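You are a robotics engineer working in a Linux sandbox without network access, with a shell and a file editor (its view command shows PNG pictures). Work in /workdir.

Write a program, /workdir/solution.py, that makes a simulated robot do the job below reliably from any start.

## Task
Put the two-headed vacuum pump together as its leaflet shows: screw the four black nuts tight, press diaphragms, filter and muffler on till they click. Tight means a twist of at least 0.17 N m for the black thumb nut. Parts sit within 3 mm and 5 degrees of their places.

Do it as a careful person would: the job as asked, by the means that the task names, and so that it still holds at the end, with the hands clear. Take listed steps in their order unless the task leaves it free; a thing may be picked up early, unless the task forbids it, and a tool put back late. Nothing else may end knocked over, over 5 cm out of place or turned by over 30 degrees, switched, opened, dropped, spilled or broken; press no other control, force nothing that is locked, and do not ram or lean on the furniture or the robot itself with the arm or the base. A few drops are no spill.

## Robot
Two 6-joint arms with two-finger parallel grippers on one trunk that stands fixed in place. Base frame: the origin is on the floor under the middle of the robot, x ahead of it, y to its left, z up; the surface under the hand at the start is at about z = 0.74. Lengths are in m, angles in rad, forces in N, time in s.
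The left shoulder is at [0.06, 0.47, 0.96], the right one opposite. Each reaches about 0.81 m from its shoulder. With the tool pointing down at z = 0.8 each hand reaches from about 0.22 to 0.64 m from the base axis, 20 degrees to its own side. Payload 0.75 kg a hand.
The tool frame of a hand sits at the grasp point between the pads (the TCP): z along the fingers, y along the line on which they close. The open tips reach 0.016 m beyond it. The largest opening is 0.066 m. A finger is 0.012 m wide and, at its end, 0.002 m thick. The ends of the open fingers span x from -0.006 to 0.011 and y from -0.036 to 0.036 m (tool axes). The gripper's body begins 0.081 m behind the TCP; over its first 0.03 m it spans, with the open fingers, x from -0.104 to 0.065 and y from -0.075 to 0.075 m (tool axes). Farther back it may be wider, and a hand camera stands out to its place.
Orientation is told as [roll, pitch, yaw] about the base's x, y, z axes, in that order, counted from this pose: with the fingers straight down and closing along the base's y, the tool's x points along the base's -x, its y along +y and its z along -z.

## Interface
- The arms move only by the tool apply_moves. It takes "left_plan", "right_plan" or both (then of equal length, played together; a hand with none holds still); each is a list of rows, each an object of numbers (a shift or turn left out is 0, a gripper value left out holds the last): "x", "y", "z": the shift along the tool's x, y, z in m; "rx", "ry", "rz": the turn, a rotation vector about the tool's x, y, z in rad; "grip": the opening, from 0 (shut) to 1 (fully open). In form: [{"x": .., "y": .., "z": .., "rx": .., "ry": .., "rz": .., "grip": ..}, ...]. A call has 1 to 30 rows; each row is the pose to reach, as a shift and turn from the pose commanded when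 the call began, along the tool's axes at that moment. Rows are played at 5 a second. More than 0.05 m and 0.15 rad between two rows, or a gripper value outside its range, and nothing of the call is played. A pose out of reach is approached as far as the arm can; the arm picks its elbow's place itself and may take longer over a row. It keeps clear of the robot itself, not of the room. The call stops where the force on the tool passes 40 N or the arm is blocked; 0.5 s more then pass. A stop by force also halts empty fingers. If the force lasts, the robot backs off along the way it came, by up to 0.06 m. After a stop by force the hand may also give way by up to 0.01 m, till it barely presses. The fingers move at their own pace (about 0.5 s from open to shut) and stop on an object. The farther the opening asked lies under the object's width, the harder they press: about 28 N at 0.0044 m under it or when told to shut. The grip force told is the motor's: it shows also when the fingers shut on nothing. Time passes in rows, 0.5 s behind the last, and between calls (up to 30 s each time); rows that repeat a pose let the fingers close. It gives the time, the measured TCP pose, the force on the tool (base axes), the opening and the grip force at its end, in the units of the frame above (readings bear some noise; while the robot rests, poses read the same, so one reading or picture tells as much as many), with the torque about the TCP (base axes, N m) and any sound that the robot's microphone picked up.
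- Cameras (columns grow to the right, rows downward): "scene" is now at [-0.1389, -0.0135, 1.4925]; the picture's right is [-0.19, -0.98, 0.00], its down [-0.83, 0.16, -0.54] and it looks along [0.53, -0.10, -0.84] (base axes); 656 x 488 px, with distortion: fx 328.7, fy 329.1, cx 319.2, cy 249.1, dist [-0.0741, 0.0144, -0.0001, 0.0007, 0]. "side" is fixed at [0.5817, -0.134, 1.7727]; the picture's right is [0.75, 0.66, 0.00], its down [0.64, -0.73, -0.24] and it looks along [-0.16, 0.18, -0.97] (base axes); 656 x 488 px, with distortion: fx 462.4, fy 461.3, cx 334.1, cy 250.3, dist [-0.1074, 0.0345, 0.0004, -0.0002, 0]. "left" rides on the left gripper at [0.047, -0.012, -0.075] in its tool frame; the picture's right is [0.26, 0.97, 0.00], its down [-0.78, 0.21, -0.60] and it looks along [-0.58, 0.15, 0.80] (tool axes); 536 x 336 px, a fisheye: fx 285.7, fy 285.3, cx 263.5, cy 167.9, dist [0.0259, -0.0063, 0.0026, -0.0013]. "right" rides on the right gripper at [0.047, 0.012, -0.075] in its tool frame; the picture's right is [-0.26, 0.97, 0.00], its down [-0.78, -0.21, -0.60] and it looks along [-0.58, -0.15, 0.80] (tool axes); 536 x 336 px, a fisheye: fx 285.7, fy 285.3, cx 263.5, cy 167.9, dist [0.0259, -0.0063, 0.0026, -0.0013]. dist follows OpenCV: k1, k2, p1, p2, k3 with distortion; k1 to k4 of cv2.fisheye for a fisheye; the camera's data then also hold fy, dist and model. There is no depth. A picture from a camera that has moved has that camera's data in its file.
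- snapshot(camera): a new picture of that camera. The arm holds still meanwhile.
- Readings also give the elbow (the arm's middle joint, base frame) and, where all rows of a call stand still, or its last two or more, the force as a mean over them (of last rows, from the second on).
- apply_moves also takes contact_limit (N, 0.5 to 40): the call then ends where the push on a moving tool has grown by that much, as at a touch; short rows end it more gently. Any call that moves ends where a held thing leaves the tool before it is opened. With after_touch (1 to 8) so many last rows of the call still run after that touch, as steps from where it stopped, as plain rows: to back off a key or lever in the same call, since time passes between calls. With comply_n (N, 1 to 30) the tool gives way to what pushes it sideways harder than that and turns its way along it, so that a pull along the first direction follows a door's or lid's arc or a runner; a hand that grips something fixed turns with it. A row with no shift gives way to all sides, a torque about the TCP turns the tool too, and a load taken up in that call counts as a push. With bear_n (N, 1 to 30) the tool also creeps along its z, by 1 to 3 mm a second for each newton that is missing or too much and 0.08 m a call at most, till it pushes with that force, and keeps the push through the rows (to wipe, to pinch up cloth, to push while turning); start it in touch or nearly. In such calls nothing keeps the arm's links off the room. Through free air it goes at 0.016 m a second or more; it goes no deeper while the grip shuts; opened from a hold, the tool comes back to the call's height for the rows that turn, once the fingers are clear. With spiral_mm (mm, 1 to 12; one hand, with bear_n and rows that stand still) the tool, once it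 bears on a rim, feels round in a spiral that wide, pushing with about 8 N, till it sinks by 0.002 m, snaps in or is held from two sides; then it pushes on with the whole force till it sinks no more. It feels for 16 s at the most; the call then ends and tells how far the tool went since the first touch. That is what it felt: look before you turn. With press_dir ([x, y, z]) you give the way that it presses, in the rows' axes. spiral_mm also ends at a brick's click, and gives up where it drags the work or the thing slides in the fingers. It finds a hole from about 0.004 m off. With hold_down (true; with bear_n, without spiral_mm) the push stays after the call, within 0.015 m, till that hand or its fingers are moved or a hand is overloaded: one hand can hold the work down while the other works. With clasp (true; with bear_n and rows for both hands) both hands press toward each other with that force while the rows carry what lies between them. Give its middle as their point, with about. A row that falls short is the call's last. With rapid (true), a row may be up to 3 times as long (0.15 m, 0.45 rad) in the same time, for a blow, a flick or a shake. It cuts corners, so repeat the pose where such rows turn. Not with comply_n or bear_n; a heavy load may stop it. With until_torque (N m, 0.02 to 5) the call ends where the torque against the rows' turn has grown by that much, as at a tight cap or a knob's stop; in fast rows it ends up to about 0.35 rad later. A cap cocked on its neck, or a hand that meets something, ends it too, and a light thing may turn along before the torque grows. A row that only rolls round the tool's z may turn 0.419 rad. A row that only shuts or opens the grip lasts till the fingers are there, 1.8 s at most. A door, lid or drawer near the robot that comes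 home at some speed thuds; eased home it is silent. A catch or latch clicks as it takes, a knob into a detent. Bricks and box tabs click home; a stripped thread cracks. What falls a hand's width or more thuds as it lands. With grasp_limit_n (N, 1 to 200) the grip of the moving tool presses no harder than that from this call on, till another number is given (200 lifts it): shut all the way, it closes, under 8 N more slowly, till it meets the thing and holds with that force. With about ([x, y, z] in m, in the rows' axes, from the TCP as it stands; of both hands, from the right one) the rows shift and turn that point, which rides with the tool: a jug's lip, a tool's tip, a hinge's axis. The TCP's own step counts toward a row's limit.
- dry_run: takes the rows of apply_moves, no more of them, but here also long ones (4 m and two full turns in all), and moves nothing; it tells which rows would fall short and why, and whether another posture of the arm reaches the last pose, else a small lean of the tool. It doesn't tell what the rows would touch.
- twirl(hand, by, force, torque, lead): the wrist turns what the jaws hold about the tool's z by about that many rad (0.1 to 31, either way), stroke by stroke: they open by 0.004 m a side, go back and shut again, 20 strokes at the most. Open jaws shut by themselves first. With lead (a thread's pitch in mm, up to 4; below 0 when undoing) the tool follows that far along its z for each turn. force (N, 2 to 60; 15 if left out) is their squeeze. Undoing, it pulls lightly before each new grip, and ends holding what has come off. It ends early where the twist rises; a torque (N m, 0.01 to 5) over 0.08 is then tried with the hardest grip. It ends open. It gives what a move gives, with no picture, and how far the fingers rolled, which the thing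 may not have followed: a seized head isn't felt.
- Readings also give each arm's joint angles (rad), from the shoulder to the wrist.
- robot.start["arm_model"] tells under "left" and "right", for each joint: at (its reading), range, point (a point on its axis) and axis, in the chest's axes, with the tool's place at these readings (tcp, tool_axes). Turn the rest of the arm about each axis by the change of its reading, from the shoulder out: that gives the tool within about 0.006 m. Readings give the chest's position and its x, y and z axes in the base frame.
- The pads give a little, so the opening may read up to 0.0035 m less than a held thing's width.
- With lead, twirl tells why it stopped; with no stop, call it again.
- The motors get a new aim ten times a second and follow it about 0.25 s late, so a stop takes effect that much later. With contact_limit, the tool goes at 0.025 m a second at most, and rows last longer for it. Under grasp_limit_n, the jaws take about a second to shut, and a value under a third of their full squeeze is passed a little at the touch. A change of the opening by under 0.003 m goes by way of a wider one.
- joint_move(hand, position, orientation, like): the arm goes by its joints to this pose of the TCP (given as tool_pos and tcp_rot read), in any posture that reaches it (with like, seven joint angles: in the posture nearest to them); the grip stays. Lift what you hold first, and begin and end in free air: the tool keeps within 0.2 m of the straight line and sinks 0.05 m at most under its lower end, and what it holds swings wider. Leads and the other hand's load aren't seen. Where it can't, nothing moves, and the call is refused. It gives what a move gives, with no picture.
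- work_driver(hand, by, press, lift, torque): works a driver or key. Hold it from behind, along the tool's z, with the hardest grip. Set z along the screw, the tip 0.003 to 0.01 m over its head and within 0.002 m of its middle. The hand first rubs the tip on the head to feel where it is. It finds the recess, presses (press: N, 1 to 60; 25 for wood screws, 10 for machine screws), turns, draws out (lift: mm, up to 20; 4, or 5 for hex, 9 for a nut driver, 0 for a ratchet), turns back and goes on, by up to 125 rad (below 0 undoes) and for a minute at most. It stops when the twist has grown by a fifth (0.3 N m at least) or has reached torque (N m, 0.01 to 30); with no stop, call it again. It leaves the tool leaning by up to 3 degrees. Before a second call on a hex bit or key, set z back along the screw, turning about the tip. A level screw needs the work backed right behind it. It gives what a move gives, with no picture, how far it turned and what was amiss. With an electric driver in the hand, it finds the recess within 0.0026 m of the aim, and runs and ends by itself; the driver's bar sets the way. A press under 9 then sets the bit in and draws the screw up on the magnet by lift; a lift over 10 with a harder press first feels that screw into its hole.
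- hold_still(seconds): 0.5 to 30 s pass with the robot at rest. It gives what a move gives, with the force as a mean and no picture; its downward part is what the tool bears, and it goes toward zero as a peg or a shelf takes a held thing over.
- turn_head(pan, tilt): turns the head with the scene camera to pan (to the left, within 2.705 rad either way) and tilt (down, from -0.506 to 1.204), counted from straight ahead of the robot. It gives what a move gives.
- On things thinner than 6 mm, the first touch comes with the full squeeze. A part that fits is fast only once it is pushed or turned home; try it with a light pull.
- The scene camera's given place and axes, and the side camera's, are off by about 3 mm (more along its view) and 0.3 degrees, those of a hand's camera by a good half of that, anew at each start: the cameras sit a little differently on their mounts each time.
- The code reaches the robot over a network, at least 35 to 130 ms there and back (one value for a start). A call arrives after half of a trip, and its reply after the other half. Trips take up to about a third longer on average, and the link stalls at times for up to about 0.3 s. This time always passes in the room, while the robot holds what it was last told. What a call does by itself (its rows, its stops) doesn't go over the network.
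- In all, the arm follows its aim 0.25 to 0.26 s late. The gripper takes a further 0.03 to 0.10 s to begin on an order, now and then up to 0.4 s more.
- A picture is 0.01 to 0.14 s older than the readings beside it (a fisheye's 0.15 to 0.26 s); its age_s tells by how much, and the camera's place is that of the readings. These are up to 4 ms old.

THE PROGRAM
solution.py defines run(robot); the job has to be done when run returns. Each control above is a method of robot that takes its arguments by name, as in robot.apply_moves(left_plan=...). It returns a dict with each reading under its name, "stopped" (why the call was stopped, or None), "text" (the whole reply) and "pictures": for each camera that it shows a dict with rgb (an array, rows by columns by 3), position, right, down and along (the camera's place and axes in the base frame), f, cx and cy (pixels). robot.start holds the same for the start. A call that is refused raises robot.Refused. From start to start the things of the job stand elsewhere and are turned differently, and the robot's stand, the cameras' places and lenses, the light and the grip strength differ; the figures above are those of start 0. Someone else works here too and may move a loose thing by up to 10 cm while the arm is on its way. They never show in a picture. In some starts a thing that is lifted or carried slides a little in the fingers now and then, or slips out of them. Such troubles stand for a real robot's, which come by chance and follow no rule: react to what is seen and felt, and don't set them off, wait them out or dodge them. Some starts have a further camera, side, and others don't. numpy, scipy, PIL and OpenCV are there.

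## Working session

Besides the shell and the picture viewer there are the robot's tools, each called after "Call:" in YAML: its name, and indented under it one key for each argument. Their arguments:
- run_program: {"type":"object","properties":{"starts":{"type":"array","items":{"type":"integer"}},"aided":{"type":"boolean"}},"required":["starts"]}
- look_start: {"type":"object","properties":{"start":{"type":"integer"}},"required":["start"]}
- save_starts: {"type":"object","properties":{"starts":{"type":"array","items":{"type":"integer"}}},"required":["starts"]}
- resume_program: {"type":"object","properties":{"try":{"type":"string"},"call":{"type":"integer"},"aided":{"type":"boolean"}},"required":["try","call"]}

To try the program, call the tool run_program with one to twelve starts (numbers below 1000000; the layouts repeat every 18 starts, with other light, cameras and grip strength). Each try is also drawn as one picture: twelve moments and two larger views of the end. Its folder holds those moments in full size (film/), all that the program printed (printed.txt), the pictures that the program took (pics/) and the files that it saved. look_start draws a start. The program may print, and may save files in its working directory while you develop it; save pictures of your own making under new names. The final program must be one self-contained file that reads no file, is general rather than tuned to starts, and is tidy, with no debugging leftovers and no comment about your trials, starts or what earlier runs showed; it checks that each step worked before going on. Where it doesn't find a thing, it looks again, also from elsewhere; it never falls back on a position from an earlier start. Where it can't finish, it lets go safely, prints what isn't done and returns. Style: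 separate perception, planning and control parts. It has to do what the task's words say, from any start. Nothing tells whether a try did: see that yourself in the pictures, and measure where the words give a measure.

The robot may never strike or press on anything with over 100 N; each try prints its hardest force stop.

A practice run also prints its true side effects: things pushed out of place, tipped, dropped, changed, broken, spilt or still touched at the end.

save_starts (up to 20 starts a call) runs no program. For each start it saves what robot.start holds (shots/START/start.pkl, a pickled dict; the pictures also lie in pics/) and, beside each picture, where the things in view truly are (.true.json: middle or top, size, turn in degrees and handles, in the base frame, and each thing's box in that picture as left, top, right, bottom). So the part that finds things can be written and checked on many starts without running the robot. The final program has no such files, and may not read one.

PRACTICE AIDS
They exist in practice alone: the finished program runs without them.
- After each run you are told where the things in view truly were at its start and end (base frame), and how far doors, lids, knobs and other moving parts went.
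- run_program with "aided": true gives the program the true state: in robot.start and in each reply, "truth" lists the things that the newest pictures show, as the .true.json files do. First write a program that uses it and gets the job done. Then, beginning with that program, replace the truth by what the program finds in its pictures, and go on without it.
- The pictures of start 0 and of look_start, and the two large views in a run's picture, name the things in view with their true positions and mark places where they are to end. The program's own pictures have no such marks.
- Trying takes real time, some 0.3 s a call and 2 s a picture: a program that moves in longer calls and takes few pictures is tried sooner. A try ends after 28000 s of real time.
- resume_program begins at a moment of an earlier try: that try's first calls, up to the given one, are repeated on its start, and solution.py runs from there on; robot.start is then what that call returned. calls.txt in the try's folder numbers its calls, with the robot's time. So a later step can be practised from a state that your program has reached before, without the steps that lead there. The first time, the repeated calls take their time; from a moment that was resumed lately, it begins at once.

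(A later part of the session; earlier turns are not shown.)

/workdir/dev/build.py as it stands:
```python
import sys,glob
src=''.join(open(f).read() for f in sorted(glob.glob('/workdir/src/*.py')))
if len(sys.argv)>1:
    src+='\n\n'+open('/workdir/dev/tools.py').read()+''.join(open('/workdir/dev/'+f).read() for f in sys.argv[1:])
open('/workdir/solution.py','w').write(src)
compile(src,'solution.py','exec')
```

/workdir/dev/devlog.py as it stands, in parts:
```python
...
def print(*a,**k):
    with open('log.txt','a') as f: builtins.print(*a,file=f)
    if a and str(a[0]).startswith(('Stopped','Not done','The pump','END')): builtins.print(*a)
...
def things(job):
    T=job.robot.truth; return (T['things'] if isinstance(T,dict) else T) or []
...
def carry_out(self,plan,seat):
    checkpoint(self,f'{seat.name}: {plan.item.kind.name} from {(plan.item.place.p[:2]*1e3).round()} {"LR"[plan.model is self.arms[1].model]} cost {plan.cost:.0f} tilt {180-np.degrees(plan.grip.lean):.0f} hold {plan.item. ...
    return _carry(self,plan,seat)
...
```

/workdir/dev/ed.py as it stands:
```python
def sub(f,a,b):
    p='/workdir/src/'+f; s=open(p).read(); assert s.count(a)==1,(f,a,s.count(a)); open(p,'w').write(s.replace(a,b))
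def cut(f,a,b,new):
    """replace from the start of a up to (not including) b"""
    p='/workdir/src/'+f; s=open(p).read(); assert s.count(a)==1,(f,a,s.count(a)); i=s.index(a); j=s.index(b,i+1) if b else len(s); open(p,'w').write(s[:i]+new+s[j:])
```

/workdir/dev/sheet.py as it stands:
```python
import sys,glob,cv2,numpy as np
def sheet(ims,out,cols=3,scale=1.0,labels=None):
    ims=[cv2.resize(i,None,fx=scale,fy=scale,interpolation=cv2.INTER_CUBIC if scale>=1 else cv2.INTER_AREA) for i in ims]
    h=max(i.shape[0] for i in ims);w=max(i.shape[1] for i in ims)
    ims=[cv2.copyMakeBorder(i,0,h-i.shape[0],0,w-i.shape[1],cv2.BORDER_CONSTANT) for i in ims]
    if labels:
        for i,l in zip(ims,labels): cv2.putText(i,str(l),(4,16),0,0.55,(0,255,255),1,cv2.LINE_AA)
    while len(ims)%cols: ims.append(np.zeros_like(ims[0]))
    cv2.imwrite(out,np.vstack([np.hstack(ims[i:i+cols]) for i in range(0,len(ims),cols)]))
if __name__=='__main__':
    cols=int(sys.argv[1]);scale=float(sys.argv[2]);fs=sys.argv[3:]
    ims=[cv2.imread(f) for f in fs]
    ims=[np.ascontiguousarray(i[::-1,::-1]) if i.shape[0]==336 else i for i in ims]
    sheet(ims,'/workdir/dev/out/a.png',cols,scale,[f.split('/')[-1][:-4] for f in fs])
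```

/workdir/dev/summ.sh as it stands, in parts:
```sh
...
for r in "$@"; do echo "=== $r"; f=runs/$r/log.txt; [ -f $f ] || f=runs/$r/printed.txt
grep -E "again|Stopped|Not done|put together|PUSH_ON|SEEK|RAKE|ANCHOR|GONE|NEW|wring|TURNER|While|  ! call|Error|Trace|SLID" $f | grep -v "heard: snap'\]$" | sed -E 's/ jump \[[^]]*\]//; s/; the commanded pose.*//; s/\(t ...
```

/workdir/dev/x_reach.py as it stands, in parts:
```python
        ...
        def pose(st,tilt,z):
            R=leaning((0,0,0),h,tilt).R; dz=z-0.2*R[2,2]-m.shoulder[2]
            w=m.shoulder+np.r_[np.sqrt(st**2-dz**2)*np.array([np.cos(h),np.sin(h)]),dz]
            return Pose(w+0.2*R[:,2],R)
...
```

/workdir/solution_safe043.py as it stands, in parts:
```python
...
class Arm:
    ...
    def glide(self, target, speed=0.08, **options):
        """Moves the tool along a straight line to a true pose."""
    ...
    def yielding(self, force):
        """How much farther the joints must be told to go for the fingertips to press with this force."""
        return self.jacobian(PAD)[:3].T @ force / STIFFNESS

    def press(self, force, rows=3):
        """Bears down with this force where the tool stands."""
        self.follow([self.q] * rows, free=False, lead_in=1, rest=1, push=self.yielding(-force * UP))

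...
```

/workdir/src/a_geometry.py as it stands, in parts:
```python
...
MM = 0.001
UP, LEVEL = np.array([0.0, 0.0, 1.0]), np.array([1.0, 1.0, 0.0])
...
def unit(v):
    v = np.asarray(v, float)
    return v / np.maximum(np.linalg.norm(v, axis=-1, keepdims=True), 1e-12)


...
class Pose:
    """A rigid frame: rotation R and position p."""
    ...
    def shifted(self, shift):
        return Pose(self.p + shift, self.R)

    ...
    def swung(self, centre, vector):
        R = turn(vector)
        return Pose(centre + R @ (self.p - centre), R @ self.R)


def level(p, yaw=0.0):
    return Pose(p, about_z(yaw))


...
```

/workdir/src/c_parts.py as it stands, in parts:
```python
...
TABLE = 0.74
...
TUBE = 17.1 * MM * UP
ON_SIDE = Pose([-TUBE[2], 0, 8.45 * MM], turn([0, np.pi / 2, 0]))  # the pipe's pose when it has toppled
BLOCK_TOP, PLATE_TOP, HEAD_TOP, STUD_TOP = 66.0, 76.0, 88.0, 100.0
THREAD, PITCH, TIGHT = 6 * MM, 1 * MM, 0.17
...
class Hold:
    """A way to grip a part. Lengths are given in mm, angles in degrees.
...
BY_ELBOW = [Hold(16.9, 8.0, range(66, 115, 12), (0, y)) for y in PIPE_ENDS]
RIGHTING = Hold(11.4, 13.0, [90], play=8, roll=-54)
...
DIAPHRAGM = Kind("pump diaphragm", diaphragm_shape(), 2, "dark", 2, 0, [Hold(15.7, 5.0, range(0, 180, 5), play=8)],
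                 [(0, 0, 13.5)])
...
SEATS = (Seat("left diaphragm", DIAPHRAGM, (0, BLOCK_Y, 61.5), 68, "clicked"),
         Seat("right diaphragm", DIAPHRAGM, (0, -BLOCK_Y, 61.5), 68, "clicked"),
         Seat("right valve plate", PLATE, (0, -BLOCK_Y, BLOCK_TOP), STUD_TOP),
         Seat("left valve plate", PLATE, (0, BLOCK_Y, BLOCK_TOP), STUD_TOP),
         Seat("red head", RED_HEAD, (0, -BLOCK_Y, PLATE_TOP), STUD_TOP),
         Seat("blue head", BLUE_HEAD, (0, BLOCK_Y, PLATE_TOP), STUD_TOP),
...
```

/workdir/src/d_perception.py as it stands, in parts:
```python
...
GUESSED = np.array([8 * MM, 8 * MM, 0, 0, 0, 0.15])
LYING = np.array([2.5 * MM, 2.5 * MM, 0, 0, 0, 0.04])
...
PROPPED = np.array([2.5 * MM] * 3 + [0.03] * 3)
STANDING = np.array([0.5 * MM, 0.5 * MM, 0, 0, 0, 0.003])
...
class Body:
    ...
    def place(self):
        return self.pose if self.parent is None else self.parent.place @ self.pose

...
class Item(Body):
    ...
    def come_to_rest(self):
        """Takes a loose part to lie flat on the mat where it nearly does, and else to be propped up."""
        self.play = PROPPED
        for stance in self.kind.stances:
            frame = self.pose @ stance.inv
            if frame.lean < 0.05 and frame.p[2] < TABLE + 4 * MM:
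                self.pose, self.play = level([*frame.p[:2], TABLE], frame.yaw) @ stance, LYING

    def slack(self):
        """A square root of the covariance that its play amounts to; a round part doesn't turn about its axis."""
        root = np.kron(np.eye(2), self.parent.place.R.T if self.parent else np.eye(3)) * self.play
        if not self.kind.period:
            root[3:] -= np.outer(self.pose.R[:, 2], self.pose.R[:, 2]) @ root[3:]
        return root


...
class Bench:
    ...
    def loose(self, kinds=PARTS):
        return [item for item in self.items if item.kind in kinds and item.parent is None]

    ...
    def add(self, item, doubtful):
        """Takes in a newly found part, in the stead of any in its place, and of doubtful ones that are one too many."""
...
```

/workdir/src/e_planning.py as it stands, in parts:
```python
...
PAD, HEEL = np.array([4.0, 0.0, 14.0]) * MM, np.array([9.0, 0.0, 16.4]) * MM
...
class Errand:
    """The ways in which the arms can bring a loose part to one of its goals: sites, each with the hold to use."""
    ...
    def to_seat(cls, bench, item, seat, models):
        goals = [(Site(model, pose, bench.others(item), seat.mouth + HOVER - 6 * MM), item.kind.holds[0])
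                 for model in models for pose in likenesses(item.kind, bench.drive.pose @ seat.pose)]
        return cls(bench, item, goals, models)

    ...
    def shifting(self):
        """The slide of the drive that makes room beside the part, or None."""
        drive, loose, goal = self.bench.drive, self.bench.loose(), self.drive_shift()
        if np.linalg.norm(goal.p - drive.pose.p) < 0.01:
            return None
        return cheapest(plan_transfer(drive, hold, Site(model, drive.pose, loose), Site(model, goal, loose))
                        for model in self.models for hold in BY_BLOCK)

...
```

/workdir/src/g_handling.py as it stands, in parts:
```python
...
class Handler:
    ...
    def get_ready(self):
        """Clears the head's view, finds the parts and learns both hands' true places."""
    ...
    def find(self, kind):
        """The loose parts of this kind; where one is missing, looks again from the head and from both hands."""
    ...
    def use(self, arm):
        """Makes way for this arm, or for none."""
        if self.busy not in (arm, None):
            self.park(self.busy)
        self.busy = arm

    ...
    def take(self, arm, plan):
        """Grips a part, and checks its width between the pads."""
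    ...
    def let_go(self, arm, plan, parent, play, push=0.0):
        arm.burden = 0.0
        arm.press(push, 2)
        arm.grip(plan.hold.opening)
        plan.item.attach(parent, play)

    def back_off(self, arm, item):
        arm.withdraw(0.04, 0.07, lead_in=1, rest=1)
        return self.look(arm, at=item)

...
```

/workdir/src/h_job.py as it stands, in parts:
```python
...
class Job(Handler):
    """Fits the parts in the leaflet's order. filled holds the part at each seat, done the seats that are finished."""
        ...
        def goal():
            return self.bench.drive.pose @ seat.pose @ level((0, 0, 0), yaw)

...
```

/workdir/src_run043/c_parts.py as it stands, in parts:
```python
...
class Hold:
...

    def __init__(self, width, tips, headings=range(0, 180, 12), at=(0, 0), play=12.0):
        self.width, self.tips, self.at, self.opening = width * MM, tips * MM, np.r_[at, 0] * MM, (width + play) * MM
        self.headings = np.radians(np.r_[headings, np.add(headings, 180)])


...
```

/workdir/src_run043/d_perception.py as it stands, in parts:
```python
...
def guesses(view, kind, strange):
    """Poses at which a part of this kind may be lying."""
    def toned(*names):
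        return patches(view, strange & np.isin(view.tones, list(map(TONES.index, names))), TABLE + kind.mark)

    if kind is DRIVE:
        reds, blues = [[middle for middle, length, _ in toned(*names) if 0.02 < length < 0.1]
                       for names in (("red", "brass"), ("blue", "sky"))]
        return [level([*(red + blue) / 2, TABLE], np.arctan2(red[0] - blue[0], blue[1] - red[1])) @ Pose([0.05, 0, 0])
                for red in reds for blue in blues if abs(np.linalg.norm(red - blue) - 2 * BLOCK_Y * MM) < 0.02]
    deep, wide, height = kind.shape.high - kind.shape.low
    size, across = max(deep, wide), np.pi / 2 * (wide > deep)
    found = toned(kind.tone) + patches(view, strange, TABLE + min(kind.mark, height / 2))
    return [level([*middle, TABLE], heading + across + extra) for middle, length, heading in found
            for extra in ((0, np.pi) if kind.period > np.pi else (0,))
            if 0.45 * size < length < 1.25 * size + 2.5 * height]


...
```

```bash
cd /workdir; grep -E "CHECKPOINT|again|Stopped|FELL|TOPPLE|While|force" runs/044_start169/log.txt | sed -E 's/ cpu[0-9]+ wall[0-9]+//; s/; the commanded pose.*//; s/\(the readings.*//' | cut -c1-150 | sed -n '14,60p'; echo; for n in 160 162 163 166 167 169; do grep -E "^FELL pipe|TOPPLE" runs/044_start$n/log.txt | cut -c1-200; done
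```

```text
== CHECKPOINT 193 t273.5 secure red head
== CHECKPOINT 193 t273.5 blue head: blue pump head from [ 551. -309.] R cost 14 tilt 8 hold 0 to [340.  40. 740.]
blue head: the blue pump head slipped out of the fingers; trying again.
FELL blue pump head fine []
== CHECKPOINT 216 t309.5 blue head: blue pump head from [ 507. -185.] R cost 21 tilt 8 hold 1 to [340.  40. 740.]
== CHECKPOINT 236 t342.7 blue head: blue pump head from [339.  41.] L cost 7 tilt 28 hold 0 to [540.  48. 816.]
blue head: the blue pump head slipped out of the fingers; trying again.
FELL blue pump head fine []
== CHECKPOINT 261 t375.1 blue head: blue pump head from [320.  18.] L cost 13 tilt 24 hold 0 to [541.  48. 816.]
== CHECKPOINT 288 t416.6 secure blue head
TOPPLE
link pipe: toppled on purpose; trying again.
FELL pipe [([0.399, -0.017, 0.748], -91.0, 90, [0.74, 0.757])] [(array([ 0.39, -0.01,  0.75]), 90)]
== CHECKPOINT 306 t453.2 link pipe: pump drive from [541. -23.] L cost 2 tilt 16 hold 0 to [541.  17. 740.]
   ! call 318 t=474.2 stopped in row 4 (left hand): the force on the tool passed its limit at 40 N 
   ! call 319 t=475.6 stopped in row 4 (left hand): the force on the tool passed its limit at 40 N 
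   ! call 320 t=476.9 stopped in row 4 (left hand): the force on the tool passed its limit at 40 N 
== CHECKPOINT 324 t481.6 link pipe: pump drive from [538. -20.] L cost 2 tilt 16 hold 0 to [541.  17. 740.]
   ! call 336 t=496.2 stopped in row 4 (left hand): the force on the tool passed its limit at 40 N 
   ! call 337 t=497.5 stopped in row 4 (left hand): the force on the tool passed its limit at 40 N 
   ! call 338 t=498.8 stopped in row 4 (left hand): the force on the tool passed its limit at 40 N 
== CHECKPOINT 342 t503.1 link pipe: pump drive from [536. -19.] L cost 2 tilt 16 hold 0 to [541.  17. 740.]
   ! call 353 t=516.4 stopped in row 4 (left hand): the force on the tool passed its limit at 40 N 
   ! call 354 t=517.7 stopped in row 4 (left hand): the force on the tool passed its limit at 40 N 
   ! call 355 t=519.0 stopped in row 4 (left hand): the force on the tool passed its limit at 40 N 
== CHECKPOINT 359 t523.3 link pipe: pump drive from [536. -18.] L cost 2 tilt 12 hold 0 to [541.  17. 740.]
   ! call 370 t=536.9 stopped in row 4 (left hand): the force on the tool passed its limit at 40 N 
   ! call 371 t=538.2 stopped in row 4 (left hand): the force on the tool passed its limit at 40 N 
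   ! call 372 t=539.5 stopped in row 4 (left hand): the force on the tool passed its limit at 40 N 
== CHECKPOINT 376 t543.9 link pipe: pump drive from [534. -16.] L cost 2 tilt 12 hold 0 to [541.  17. 740.]
   ! call 387 t=557.9 stopped in row 4 (left hand): the force on the tool passed its limit at 40 N 
   ! call 388 t=559.2 stopped in row 4 (left hand): the force on the tool passed its limit at 40 N 
   ! call 389 t=560.5 stopped in row 4 (left hand): the force on the tool passed its limit at 40 N 
== CHECKPOINT 393 t564.8 link pipe: pump drive from [533. -15.] L cost 1 tilt 12 hold 0 to [541.  17. 740.]
   ! call 404 t=578.1 stopped in row 4 (left hand): the force on the tool passed its limit at 40 N 
   ! call 405 t=579.4 stopped in row 4 (left hand): the force on the tool passed its limit at 40 N 
   ! call 406 t=580.8 stopped in row 5 (left hand): the force on the tool passed its limit at 40 N 
== CHECKPOINT 410 t585.2 link pipe: pump drive from [531. -13.] L cost 1 tilt 12 hold 0 to [541.  17. 740.]
   ! call 423 t=600.2 stopped in row 5 (left hand): the force on the tool passed its limit at 40 N 
   ! call 424 t=601.5 stopped in row 4 (left hand): the force on the tool passed its limit at 40 N 
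   ! call 425 t=602.8 stopped in row 4 (left hand): the force on the tool passed its limit at 40 N 
== CHECKPOINT 429 t607.5 link pipe: pump drive from [530. -11.] L cost 1 tilt 12 hold 0 to [541.  17. 740.]
   ! call 443 t=623.8 stopped in row 5 (left hand): the force on the tool passed its limit at 40 N 
   ! call 444 t=625.1 stopped in row 4 (left hand): the force on the tool passed its limit at 40 N 
   ! call 445 t=626.5 stopped in row 5 (left hand): the force on the tool passed its limit at 40 N 
== CHECKPOINT 449 t630.7 link pipe: pump drive from [529.  -8.] L cost 1 tilt 12 hold 0 to [541.  17. 740.]
   ! call 460 t=644.6 stopped in row 5 (left hand): the force on the tool passed its limit at 40 N 

TOPPLE
FELL pipe [([0.443, -0.019, 0.752], -46.0, 93, [0.74, 0.764])] [(array([ 0.46, -0.01,  0.75]), 90)]
TOPPLE
FELL pipe [([0.449, -0.02, 0.752], -96.0, 106, [0.74, 0.764])] []
TOPPLE
FELL pipe [([0.406, -0.034, 0.748], -74.0, 90, [0.74, 0.757])] [(array([ 0.43, -0.03,  0.75]), 90)]
TOPPLE
FELL pipe [([0.415, -0.015, 0.753], -66.0, 0, [0.74, 0.766])] [(array([ 0.42, -0.01,  0.74]), 0)]
TOPPLE
FELL pipe [([0.399, -0.017, 0.748], -91.0, 90, [0.74, 0.757])] [(array([ 0.39, -0.01,  0.75]), 90)]
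```

```bash
cd /workdir; sed -n '/CHECKPOINT 370/,/CHECKPOINT 398/p' runs/044_start163/log.txt | cut -c1-220; sed -n '/CHECKPOINT 482/,/CHECKPOINT 516/p' runs/044_start162/log.txt | cut -c1-240
```

```text
== CHECKPOINT 370 t551.4 cpu126 wall1097 link pipe: link pipe from [427. -25.] L cost 23 tilt 54 hold 3 to [310.  40. 740.]
 look v0373 t566.5 l B0.67 jump [-0.3 -0.5  0.  -0.2  0.3 -0.1] driv388:0.6 plat105:0.7
    PLACE pipe 71 0.80 0.41 0.90 1.00
 look v0375 t568.3 l B0.78 jump [ 0.  -0.2 -0.  -0.1  0.  -0. ] plat103:0.7
    PLACE pipe 129 0.75 0.49 0.92 1.00
 look v0378 t570.7 l B0.69 jump [-0.1 -0.2  0.7  0.  -0.1  0. ] plat100:0.7 head65:0.5
    PLACE pipe 179 0.73 0.54 0.90 1.00
link pipe: the fingers did not close on the link pipe; trying again.
 look v0382 t574.5 l B0.79 jump [ 0.  -0.  -0.3 -0.   0.2  0. ] plat103:0.6 pipe91:0.4
== CHECKPOINT 382 t574.5 cpu140 wall1142 link pipe: link pipe from [423. -18.] L cost 29 tilt 56 hold 3 to [325.  60. 740.]
 look v0386 t590.7 l B0.61 jump [ 0.  -0.2  0.   0.   0.   0. ] driv370:0.5 plat53:0.6
    PLACE pipe 90 0.78 0.40 0.77 0.93
 look v0388 t592.5 l B0.50 jump [ 0.2  0.   0.2 -0.1 -0.   0. ] driv327:0.4 plat44:0.5 pipe111:0.5
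    PLACE pipe 111 0.55 0.43 0.79 0.94
 look v0392 t596.1 l B0.59 jump [-0.1 -0.1 -0.1 -0.1  0.1  0. ] driv257:0.5 pipe168:0.5
    PLACE pipe 168 0.49 0.47 0.72 0.96
link pipe: the fingers did not close on the link pipe; trying again.
 look v0398 t602.1 l B0.77 jump [-0.   0.  -0.1 -0.  -0.  -0. ] pipe73:0.5
== CHECKPOINT 398 t602.1 cpu154 wall1184 link pipe: link pipe from [418.  -8.] L cost 29 tilt 56 hold 3 to [325.  60. 740.]
== CHECKPOINT 482 t748.1 cpu166 wall1372 link pipe: link pipe from [ 391. -203.] R cost 29 tilt 54 hold 3 to [ 325. -260.  740.]
 look v0487 t774.0 r B0.75 jump [ 0.3  0.3 -0.4  0.1 -0.   0. ] pipe155:0.5
    PLACE pipe 155 0.49 0.61 0.64 0.99
 look v0489 t775.9 r B0.75 jump [ 0.2  0.4 -0.3  0.  -0.3  0.1] pipe160:0.5
    PLACE pipe 160 0.55 0.56 0.75 1.00
 look v0495 t781.8 r B0.75 jump [ 0.1  0.1 -0.5  0.  -0.2  0. ] pipe170:0.4
    PLACE pipe 170 0.45 0.53 0.73 1.00
 look v0500 t786.9 r B0.75 jump [-0. -0. -0.  0.  0. -0.] pipe153:0.2 | grip [ 4.2  0.  23.6] at [-154.2 -183.4   15.2 -126.4    1.6  126.1] TRUE [-155. -202.   13.] yaw -3 tilt 88 h20
 look v0505 t803.7 r B0.75 jump [0. 0. 0. 0. 0. 0.] pipe146:0.2 | grip [ 4.2  0.  23.6] at [-209.4 -236.4   14.9   -0.3    0.5 -156.8] TRUE [-192. -249.    4.] yaw 23 tilt 2 h27
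link pipe: something lies where the link pipe was to go; trying again.
 look v0511 t822.0 r B0.75 jump [0. 0. 0. 0. 0. 0.] pipe158:0.2 | grip [ 4.2  0.  23.6] at [-142.2 -182.4   24.3 -124.7    3.8  125.1] TRUE [-143. -201.   21.] yaw -5 tilt 90 h20
    press c513 0.0 [-142.2 -179.4    7.1] F [-4. -9.  5.]
 look v0516 t829.5 r B0.75 jump [ 0.1  0.2 -0.1  0.  -0.   0. ]  | NEW link pipe [ 398.23 -222.56] | GONE link pipe [ 387.71 -201.37]
== CHECKPOINT 516 t829.5 cpu188 wall1486 link pipe: link pipe from [ 398. -223.] R cost 29 tilt 54 hold 3 to [ 325. -260.  740.]
```

```bash
cd /workdir; python3 dev/sheet.py 3 0.8 runs/044_start163/v0373.jpg runs/044_start163/v0378.jpg runs/044_start163/v0382.jpg runs/044_start162/v0487.jpg runs/044_start162/v0495.jpg runs/044_start162/v0505.jpg; sed -n '/CHECKPOINT 370/,/CHECKPOINT 398/p' runs/044_start163/log.txt | grep -c .; cat dev/tools.py
```

```text
19
import glob,pickle,sys,json,time,os
sys.path.insert(0,'/workdir/dev')
from sheet import sheet
np.set_printoptions(precision=2,suppress=True,linewidth=190)
def overlay(view,items,scale=1):
    im=cv2.resize(view.rgb[:,:,::-1].astype(np.uint8),None,fx=scale,fy=scale,interpolation=cv2.INTER_CUBIC)
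    E=Edges(view,items)
    o,w=E.match(2)
    for p,a,b in zip(E.pixels,o,w):
        c=(0,255,255) if b>0.2 and abs(a)<1 else (255,0,255)
        cv2.circle(im,tuple(np.round(((p+.5)*scale-.5)*16).astype(int)),int(8*min(scale,2)),c,-1,cv2.LINE_AA,4)
    return np.ascontiguousarray(im[::-1,::-1]) if view.lens.fisheye else im
KINDS={k.name:k for k in (DRIVE,PLATE,BLUE_HEAD,RED_HEAD,PIPE,DIAPHRAGM,NUT,FILTER,MUFFLER)}
def true_pose(t): return level([t['centre'][0],t['centre'][1],t['foot_top_z'][0]],np.radians(t['yaw']+90))
def mm6(v): return np.r_[v[:3]*1e3,np.degrees(v[3:])].round(1)
def start_of(n): return pickle.load(open(f'/workdir/shots/{n}/start.pkl','rb'))
def truth_of(n):
    T={}
    for f in glob.glob(f'/workdir/shots/{n}/pics/*.true.json'):
        for t in json.load(open(f))['things']: T[t['name'],tuple(t['centre'])]=t
    return list(T.values())
```

View /workdir/dev/out/a.png

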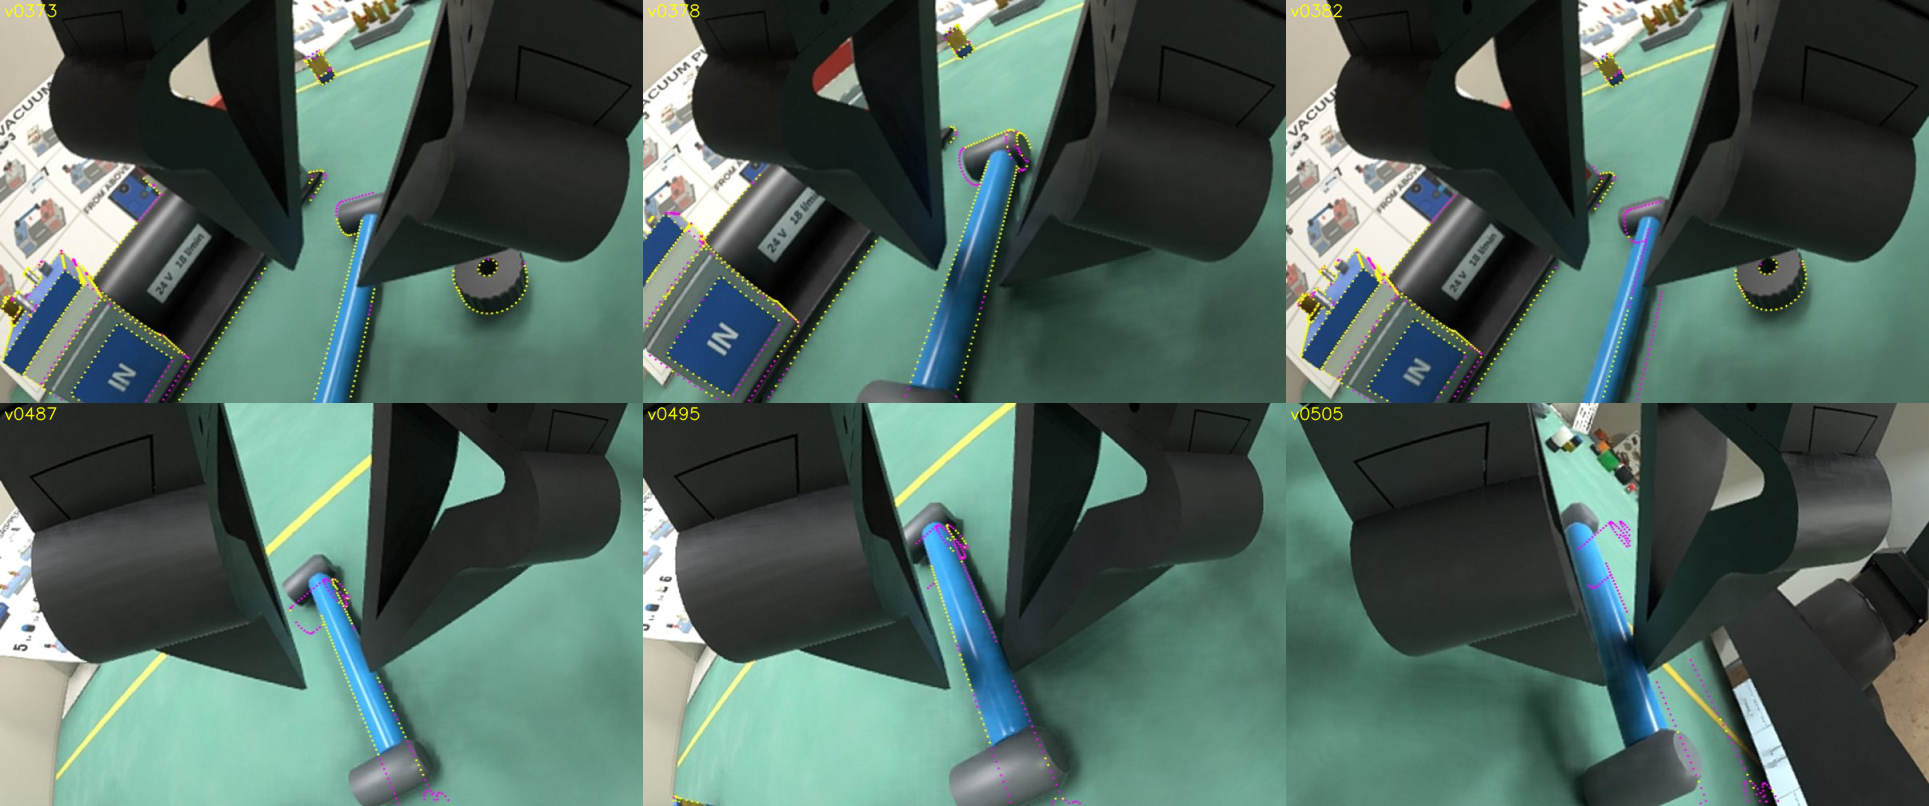

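```bash
cd /workdir; for f in runs/0{39,40,41,42,44}_start*/log.txt; do if grep -q "pump drive from" $f; then echo "== $f"; grep -E "CHECKPOINT|passed its limit" $f | awk '/pump drive from/{p=1; printf "%s", $0; n=0; next} /passed its/{if(p)n++; next} {if(p){printf "  stops %d\n", n}; p=0}' | sed -E 's/== CHECKPOINT [0-9]+ t[0-9.]+ cpu[0-9]+ wall[0-9]+//g' | cut -c1-330; fi; done; sed -n '/CHECKPOINT 306/,/CHECKPOINT 324/p' runs/044_start169/log.txt | cut -c1-220
```

```text
== runs/039_start103/log.txt
 right diaphragm: pump drive from [542. -28.] L cost 2 tilt 16 hold 0 to [527. -18. 740.]  stops 3
 right diaphragm: pump drive from [532. -21.] L cost 2 tilt 8 hold 0 to [527. -18. 740.]
== runs/039_start108/log.txt
 left diaphragm: pump drive from [540. -24.] L cost 3 tilt 20 hold 0 to [510.  -8. 740.]  stops 3
== runs/039_start109/log.txt
 right diaphragm: pump drive from [543. -32.] L cost 3 tilt 20 hold 0 to [518. -61. 740.]  stops 3
== runs/040_start118/log.txt
 right diaphragm: pump drive from [543. -21.] L cost 3 tilt 20 hold 0 to [528. -16. 740.]  stops 3
== runs/040_start121/log.txt
 right diaphragm: pump drive from [536. -27.] L cost 2 tilt 16 hold 0 to [522. -17. 740.]  stops 3
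== runs/041_start126/log.txt
 right diaphragm: pump drive from [540. -20.] L cost 3 tilt 20 hold 0 to [510.  -4. 740.]  stops 3
== runs/042_start136/log.txt
 right diaphragm: pump drive from [542. -24.] L cost 3 tilt 20 hold 0 to [527. -19. 740.]  stops 3
== runs/042_start139/log.txt
 right diaphragm: pump drive from [542. -24.] L cost 2 tilt 16 hold 0 to [528. -14. 740.]  stops 3
== runs/042_start143/log.txt
 left diaphragm: pump drive from [538. -24.] L cost 3 tilt 20 hold 0 to [498. -29. 740.] left diaphragm: pump drive from [532. -22.] L cost 2 tilt 16 hold 0 to [498. -29. 740.] left diaphragm: pump drive from [526. -20.] L cost 2 tilt 16 hold 0 to [498. -29. 740.] left diaphragm: pump drive from [515. -18.] L cost 2 tilt 12 hold
== runs/042_start144/log.txt
 right diaphragm: pump drive from [541. -19.] L cost 3 tilt 20 hold 0 to [511.  -4. 740.] right diaphragm: pump drive from [533. -14.] L cost 2 tilt 16 hold 0 to [511.  -4. 740.]  stops 3
== runs/044_start162/log.txt
 right diaphragm: pump drive from [541. -28.] L cost 3 tilt 20 hold 0 to [512. -13. 740.] right diaphragm: pump drive from [535. -23.] L cost 2 tilt 16 hold 0 to [512. -13. 740.]  stops 3
== runs/044_start169/log.txt
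 link pipe: pump drive from [541. -23.] L cost 2 tilt 16 hold 0 to [541.  17. 740.] link pipe: pump drive from [538. -20.] L cost 2 tilt 16 hold 0 to [541.  17. 740.] link pipe: pump drive from [536. -19.] L cost 2 tilt 16 hold 0 to [541.  17. 740.] link pipe: pump drive from [536. -18.] L cost 2 tilt 12 hold 0 to [541.  17. 740
== CHECKPOINT 306 t453.2 cpu84 wall907 link pipe: pump drive from [541. -23.] L cost 2 tilt 16 hold 0 to [541.  17. 740.]
 look v0311 t466.4 l B0.48 jump [-0.5 -0.1  0.1  0.2  0.3 -0.2] driv274:0.7 plat49:0.3 head39:0.0 head284:0.3
    PLACE drive 274 0.66 0.34 0.89 0.95
 look v0313 t468.5 l B0.79 jump [ 0.3 -0.2 -0.2 -0.   0.1  0.2] 
    PLACE drive 333 0.70 0.35 0.85 0.96
 look v0315 t469.9 l B0.55 jump [ 0.1 -0.1  0.7 -0.  -0.   0.1] driv310:0.7 plat64:0.6 head298:0.4
    PLACE drive 310 0.69 0.35 0.85 0.96
   ! call 318 t=474.2 stopped in row 4 (left hand): the force on the tool passed its limit at 40 N (the readings are from after the stop); the commanded pose is now the measured one ['stopped in row 4 (left hand): the fo
   ! call 319 t=475.6 stopped in row 4 (left hand): the force on the tool passed its limit at 40 N (the readings are from after the stop); the commanded pose is now the measured one ['stopped in row 4 (left hand): the fo
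   ! call 320 t=476.9 stopped in row 4 (left hand): the force on the tool passed its limit at 40 N (the readings are from after the stop); the commanded pose is now the measured one ['stopped in row 4 (left hand): the fo
    press c321 0.0 [0. 0. 0.] F [-18.  20.  -4.]
 look v0324 t481.6 l B0.83 jump [ 0.1 -0.  -0.3 -0.2  0.  -0. ] head82:0.6
== CHECKPOINT 324 t481.6 cpu88 wall967 link pipe: pump drive from [538. -20.] L cost 2 tilt 16 hold 0 to [541.  17. 740.]
```

```bash
cd /workdir; grep -E "CHECKPOINT|again|Stopped|While" runs/044_start164/log.txt | sed -n '/red head: /,$p' | sed -E 's/ cpu[0-9]+ wall[0-9]+//' | cut -c1-150; diff -r src_run043 src | grep -v '^[<>] *$' | cut -c1-140 | grep -nE "ON_SIDE|TUBE|roll|stance|RIGHTING|BY_ELBOW"; cat dev/ed.py; diff src_run043/e_planning.py src/e_planning.py; diff src_run043/g_handling.py src/g_handling.py; diff src_run043/h_job.py src/h_job.py
```

```text
== CHECKPOINT 259 t361.9 red head: red pump head from [558. 225.] L cost 10 tilt 12 hold 0 to [325. -80. 740.]
== CHECKPOINT 281 t394.8 red head: red pump head from [325. -81.] R cost 3 tilt 16 hold 0 to [546. -96. 816.]
red head: the red pump head slipped out of the fingers; trying again.
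== CHECKPOINT 310 t436.2 red head: red pump head from [547. -97.] R cost 2 tilt 16 hold 0 to [546. -97. 816.]
red head: the red pump head slipped out of the fingers; trying again.
== CHECKPOINT 335 t470.1 red head: red pump head from [546. -98.] R cost 11 tilt 12 hold 0 to [ 370. -140.  740.]
== CHECKPOINT 356 t504.4 red head: red pump head from [ 372. -138.] R cost 2 tilt 16 hold 0 to [546. -96. 816.]
red head: the red pump head slipped out of the fingers; trying again.
== CHECKPOINT 380 t529.3 red head: red pump head from [428. -96.] R cost 16 tilt 8 hold 1 to [ 370. -140.  740.]
red head: the red pump head slipped out of the fingers; trying again.
== CHECKPOINT 402 t560.2 red head: red pump head from [ 424. -102.] R cost 16 tilt 8 hold 1 to [ 370. -140.  740.]
red head: the red pump head slipped out of the fingers; trying again.
== CHECKPOINT 424 t597.0 red head: red pump head from [ 399. -120.] R cost 9 tilt 8 hold 0 to [ 370. -140.  740.]
== CHECKPOINT 444 t624.1 red head: red pump head from [ 372. -140.] R cost 2 tilt 16 hold 0 to [546. -96. 816.]
red head: the red pump head slipped out of the fingers; trying again.
== CHECKPOINT 466 t647.6 red head: red pump head from [432. -68.] R cost 18 tilt 8 hold 1 to [ 370. -140.  740.]
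red head: the red pump head slipped out of the fingers; trying again.
== CHECKPOINT 479 t672.2 red head: red pump head from [431. -69.] R cost 18 tilt 8 hold 1 to [ 370. -140.  740.]
red head: the red pump head slipped out of the fingers; trying again.
== CHECKPOINT 501 t711.3 red head: red pump head from [413. -69.] R cost 18 tilt 8 hold 1 to [ 370. -140.  740.]
Stopped: the red head could not be fitted.
6:> TUBE = 17.1 * MM * UP
7:> ON_SIDE = Pose([-TUBE[2], 0, 8.45 * MM], turn([0, np.pi / 2, 0]))  # the pipe's pose when it has toppled
17:>     their opposites serve as well. roll: how far the hand is swung round the pipe's tube, to take it off its side.
21:>     def __init__(self, width, tips, headings=range(0, 180, 12), at=(0, 0), play=12.0, roll=0.0):
25:>         self.headings, self.roll = np.radians(np.r_[headings, np.add(headings, 180)]), np.radians(roll)
36:>         self.stances = [Pose(), ON_SIDE] if any(hold.roll for hold in holds) else [Pose()]
38:> RIGHTING = Hold(11.4, 13.0, [90], play=8, roll=-54)
53:< PIPE = Kind("link pipe", pipe_shape(), 1, "sky", 17, np.pi, [Hold(11.4, 10.0, [90])] + BY_ELBOW,
55:> PIPE = Kind("link pipe", pipe_shape(), 1, "sky", 17, np.pi, [Hold(11.4, 10.0, [90]), *BY_ELBOW, RIGHTING],
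64:>         for stance in self.kind.stances:
65:>             frame = self.pose @ stance.inv
67:>                 self.pose, self.play = level([*frame.p[:2], TABLE], frame.yaw) @ stance, LYING
72:>     return [level([*middle, TABLE], heading + across + extra) @ stance for middle, length, heading in found
73:>             for stance in kind.stances for extra in (0, np.pi)[:1 + (kind.period > np.pi or stance is ON_SIDE)]
144:>     return pose.swung(TUBE, [0, hold.roll, 0])
def sub(f,a,b):
    p='/workdir/src/'+f; s=open(p).read(); assert s.count(a)==1,(f,a,s.count(a)); open(p,'w').write(s.replace(a,b))
def cut(f,a,b,new):
    """replace from the start of a up to (not including) b"""
    p='/workdir/src/'+f; s=open(p).read(); assert s.count(a)==1,(f,a,s.count(a)); i=s.index(a); j=s.index(b,i+1) if b else len(s); open(p,'w').write(s[:i]+new+s[j:])
189c189,190
<     return level(hold.at, heading) @ Pose([-(R @ contact)[0], 0, hold.tips - (R @ HEEL)[2]], R)
---
>     pose = level(hold.at, heading) @ Pose([-(R @ contact)[0], 0, hold.tips - (R @ HEEL)[2]], R)
>     return pose.swung(TUBE, [0, hold.roll, 0])
41a42,43
>             if at.support < 0.7 and at.parent is None:
>                 self.bench.reconsider(view, at)
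85,86c87,88
<         """The loose parts of this kind; where none is known, looks again from the head and from both hands."""
<         if not self.bench.loose([kind]):
---
>         """The loose parts of this kind; where one is missing, looks again from the head and from both hands."""
>         if kind in self.bench.missing():
90c92
<                 if not self.bench.loose([kind]):
---
>                 if kind in self.bench.missing():
198c200,201
<         item.pose = level([*item.pose.p[:2], TABLE], item.pose.yaw)
---
>         item.pose = Pose([*item.pose.p[:2], goal.p[2]], about_z(item.pose.yaw - goal.yaw) @ goal.R)
>         item.come_to_rest()
151c151,152
<         arm.glide(arm.tool.pose.shifted(0.015 * UP), 0.06, lead_in=1, rest=1)
---
>         among_studs = plan.origin.p[2] > TABLE + 0.05
>         arm.glide(arm.tool.pose.shifted((0.04 if among_studs else 0.015) * UP), 0.06, lead_in=1, rest=1)
```

```bash
cd /workdir; cp -r src src_run044; cat > /tmp/e1.py <<'EOF'
exec(open('/workdir/dev/ed.py').read())
f='c_parts.py'
cut(f,'TUBE = 17.1','BLOCK_TOP, PLATE_TOP','')
sub(f,"    their opposites serve as well. roll: how far the hand is swung round the pipe's tube, to take it off its side.\n","    their opposites serve as well.\n")
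sub(f,', play=12.0, roll=0.0):',', play=12.0):')
sub(f,'self.headings, self.roll = np.radians(np.r_[headings, np.add(headings, 180)]), np.radians(roll)','self.headings = np.radians(np.r_[headings, np.add(headings, 180)])')
sub(f,'        self.stances = [Pose(), ON_SIDE] if any(hold.roll for hold in holds) else [Pose()]\n','')
sub(f,'RIGHTING = Hold(11.4, 13.0, [90], play=8, roll=-54)\n','')
sub(f,'[Hold(11.4, 10.0, [90]), *BY_ELBOW, RIGHTING]','[Hold(11.4, 10.0, [90])] + BY_ELBOW')
f='d_perception.py'
cut(f,'        self.play = PROPPED\n','\n    def slack','''        if self.pose.lean < 0.05 and self.pose.p[2] < TABLE + 4 * MM:
            self.pose, self.play = level([*self.pose.p[:2], TABLE], self.pose.yaw), LYING
        else:
            self.play = PROPPED
''')
sub(f,'''heading + across + extra) @ stance for middle, length, heading in found
            for stance in kind.stances for extra in (0, np.pi)[:1 + (kind.period > np.pi or stance is ON_SIDE)]
            if 0.45''','''heading + across + extra) for middle, length, heading in found
            for extra in (0, np.pi)[:1 + (kind.period > np.pi)] if 0.45''')
f='e_planning.py'
sub(f,'''    pose = level(hold.at, heading) @ Pose([-(R @ contact)[0], 0, hold.tips - (R @ HEEL)[2]], R)
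    return pose.swung(TUBE, [0, hold.roll, 0])
''','''    return level(hold.at, heading) @ Pose([-(R @ contact)[0], 0, hold.tips - (R @ HEEL)[2]], R)
''')
EOF
python3 /tmp/e1.py; diff -r src_run043 src | cut -c1-150 | grep -vE "^> {4,}" ; grep -n "shifting\|shift_drive" src/*.py
```

```text
diff -r src_run043/a_geometry.py src/a_geometry.py
5a6,7
> from itertools import combinations_with_replacement
> 
diff -r src_run043/c_parts.py src/c_parts.py
57c57
<     """A way to grip a part. Lengths are given in mm.
---
60,61c60,61
<     ends stay. at: the grip's middle, in the part's x and y. headings: those that the hand may have to the part,
<     in degrees; their opposites serve as well.
---
75a76
78c79
<     def __init__(self, name, shape, count, tone, mark, period, holds=(), tops=(), weight=0.2):
---
80c81
<         self.period, self.holds, self.weight = period, holds, weight
---
91c92,93
< PLATE = Kind("valve plate", plate_shape(), 2, "light", 9, np.pi, [ACROSS] + BY_RIM, [(25, 0, 10), (-25, 0, 10)], 0.8)
---
> PLATE = Kind("valve plate", plate_shape(), 2, "light", 9, np.pi, [ACROSS] + BY_RIM, [(25, 0, 10), (-25, 0, 10)], 0.8,
93c95
<                  [ACROSS, Hold(9.6, 15.5, at=(0, NIPPLE_Y))], [(25, 0, 12), (-25, 0, 12)], 1.3)
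---
95c97
<                 [ACROSS, Hold(9.6, 15.5, at=(0, -NIPPLE_Y))], [(25, 0, 12), (-25, 0, 12)], 1.3)
---
diff -r src_run043/d_perception.py src/d_perception.py
8a9,10
> TOSSED = np.array([15 * MM] * 3 + [0.15] * 3)
> PROPPED = np.array([2.5 * MM] * 3 + [0.03] * 3)
129a132,138
> 
403,404c412
<             for extra in ((0, np.pi) if kind.period > np.pi else (0,))
<             if 0.45 * size < length < 1.25 * size + 2.5 * height]
---
423a432,481
> SLANTS = [turn([x, y, 0]) for x, y in grid((1.0, 0.2), (1.0, 0.2)) if np.hypot(x, y) < 1.05]
> 
> 
> def badge_pieces(view, tone, items):
> 
> 
> def slanted_guesses(view, kind, outline):
> 
> 
> def detect_propped(view, kind, items):
> 
> 
493,494c551,553
<                 item = detect(view, kind, list(filter(self.within, guesses(view, kind, strange))), known)
<                 if item is None:
---
498a558,564
> 
501c567
<         item.play = STANDING if item.kind is DRIVE else LYING
---
503c569
<             self.drive, self.origin = item, item.pose
---
diff -r src_run043/g_handling.py src/g_handling.py
41a42,43
85,86c87,88
<         """The loose parts of this kind; where none is known, looks again from the head and from both hands."""
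<         if not self.bench.loose([kind]):
---
90c92
<                 if not self.bench.loose([kind]):
---
198c200,201
<         item.pose = level([*item.pose.p[:2], TABLE], item.pose.yaw)
---
diff -r src_run043/h_job.py src/h_job.py
151c151,152
<         arm.glide(arm.tool.pose.shifted(0.015 * UP), 0.06, lead_in=1, rest=1)
---
src/e_planning.py:433:    def shifting(self):
src/e_planning.py:451:        return self.shifting() if other is drive else self.removal(other, self.item)
src/e_planning.py:461:        return (near and self.removal(near[0], drive)) or self.shifting()
src/g_handling.py:224:    def shift_drive(self, arm, plan):
src/h_job.py:149:            return self.shift_drive(arm, plan)
```

```bash
cd /workdir; cat > dev/x_shift.py <<'EOF'

START=int(os.getcwd().split('start')[-1]) if 'start' in os.getcwd() else 0
LIFT=(0,6,12,18)[(START//18)%4]
def shift_drive(self, arm, plan):
    drive = plan.item
    self.take(arm, plan); p0=[t for t in things(self) if t['name']=='pump drive']
    print('SHIFT lift',LIFT,'F',arm.wrench[:3].round(),'want',((plan.goal.p - drive.place.p)*1e3).round(),[(t['centre'],t['yaw']) for t in p0])
    arm.press(-LIFT)
    print('SHIFT lifted F',arm.wrench[:3].round(),((plan.goal.p - drive.place.p)*1e3).round(1))
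    for _ in range(3):
        left = (plan.goal.p - drive.place.p) * LEVEL
        if np.linalg.norm(left) > 4 * MM:
            arm.glide(arm.tool.pose.shifted(left), 0.03, free=False, lead_in=1, rest=1,
                      push=arm.yielding(8 * unit(left)+LIFT*UP))
            print('SHIFT step F',arm.wrench[:3].round(),((plan.goal.p - drive.place.p)*1e3).round(1),'lean',np.degrees(drive.place.lean).round(1),'STOP' if arm.stopped else '', 'lead',((arm.order-arm.q)*1e3).round())
    self.let_go(arm, plan, None, GUESSED)
    drive.pose = level([*drive.pose.p[:2], TABLE], drive.pose.yaw)
    self.back_off(arm, drive)
    drive.play = STANDING
    print('SHIFT done',((plan.goal.p - drive.place.p)*1e3).round(1),[(t['centre'],t['yaw']) for t in things(self) if t['name']=='pump drive'])
Job.shift_drive=shift_drive
def assemble(self):
    self.get_ready()
    self.find(DIAPHRAGM)
    item=min(self.bench.loose([DIAPHRAGM]),key=lambda i:abs(i.place.p[1]+.025))
    plan=Errand.to_seat(self.bench,item,SEATS[1],self.models).shifting()
    if plan: self.carry_out(plan,SEATS[1])
    self.use(None)
Job.assemble=assemble
EOF
python3 dev/build.py devlog.py x_shift.py
```

```text
(no output)
```

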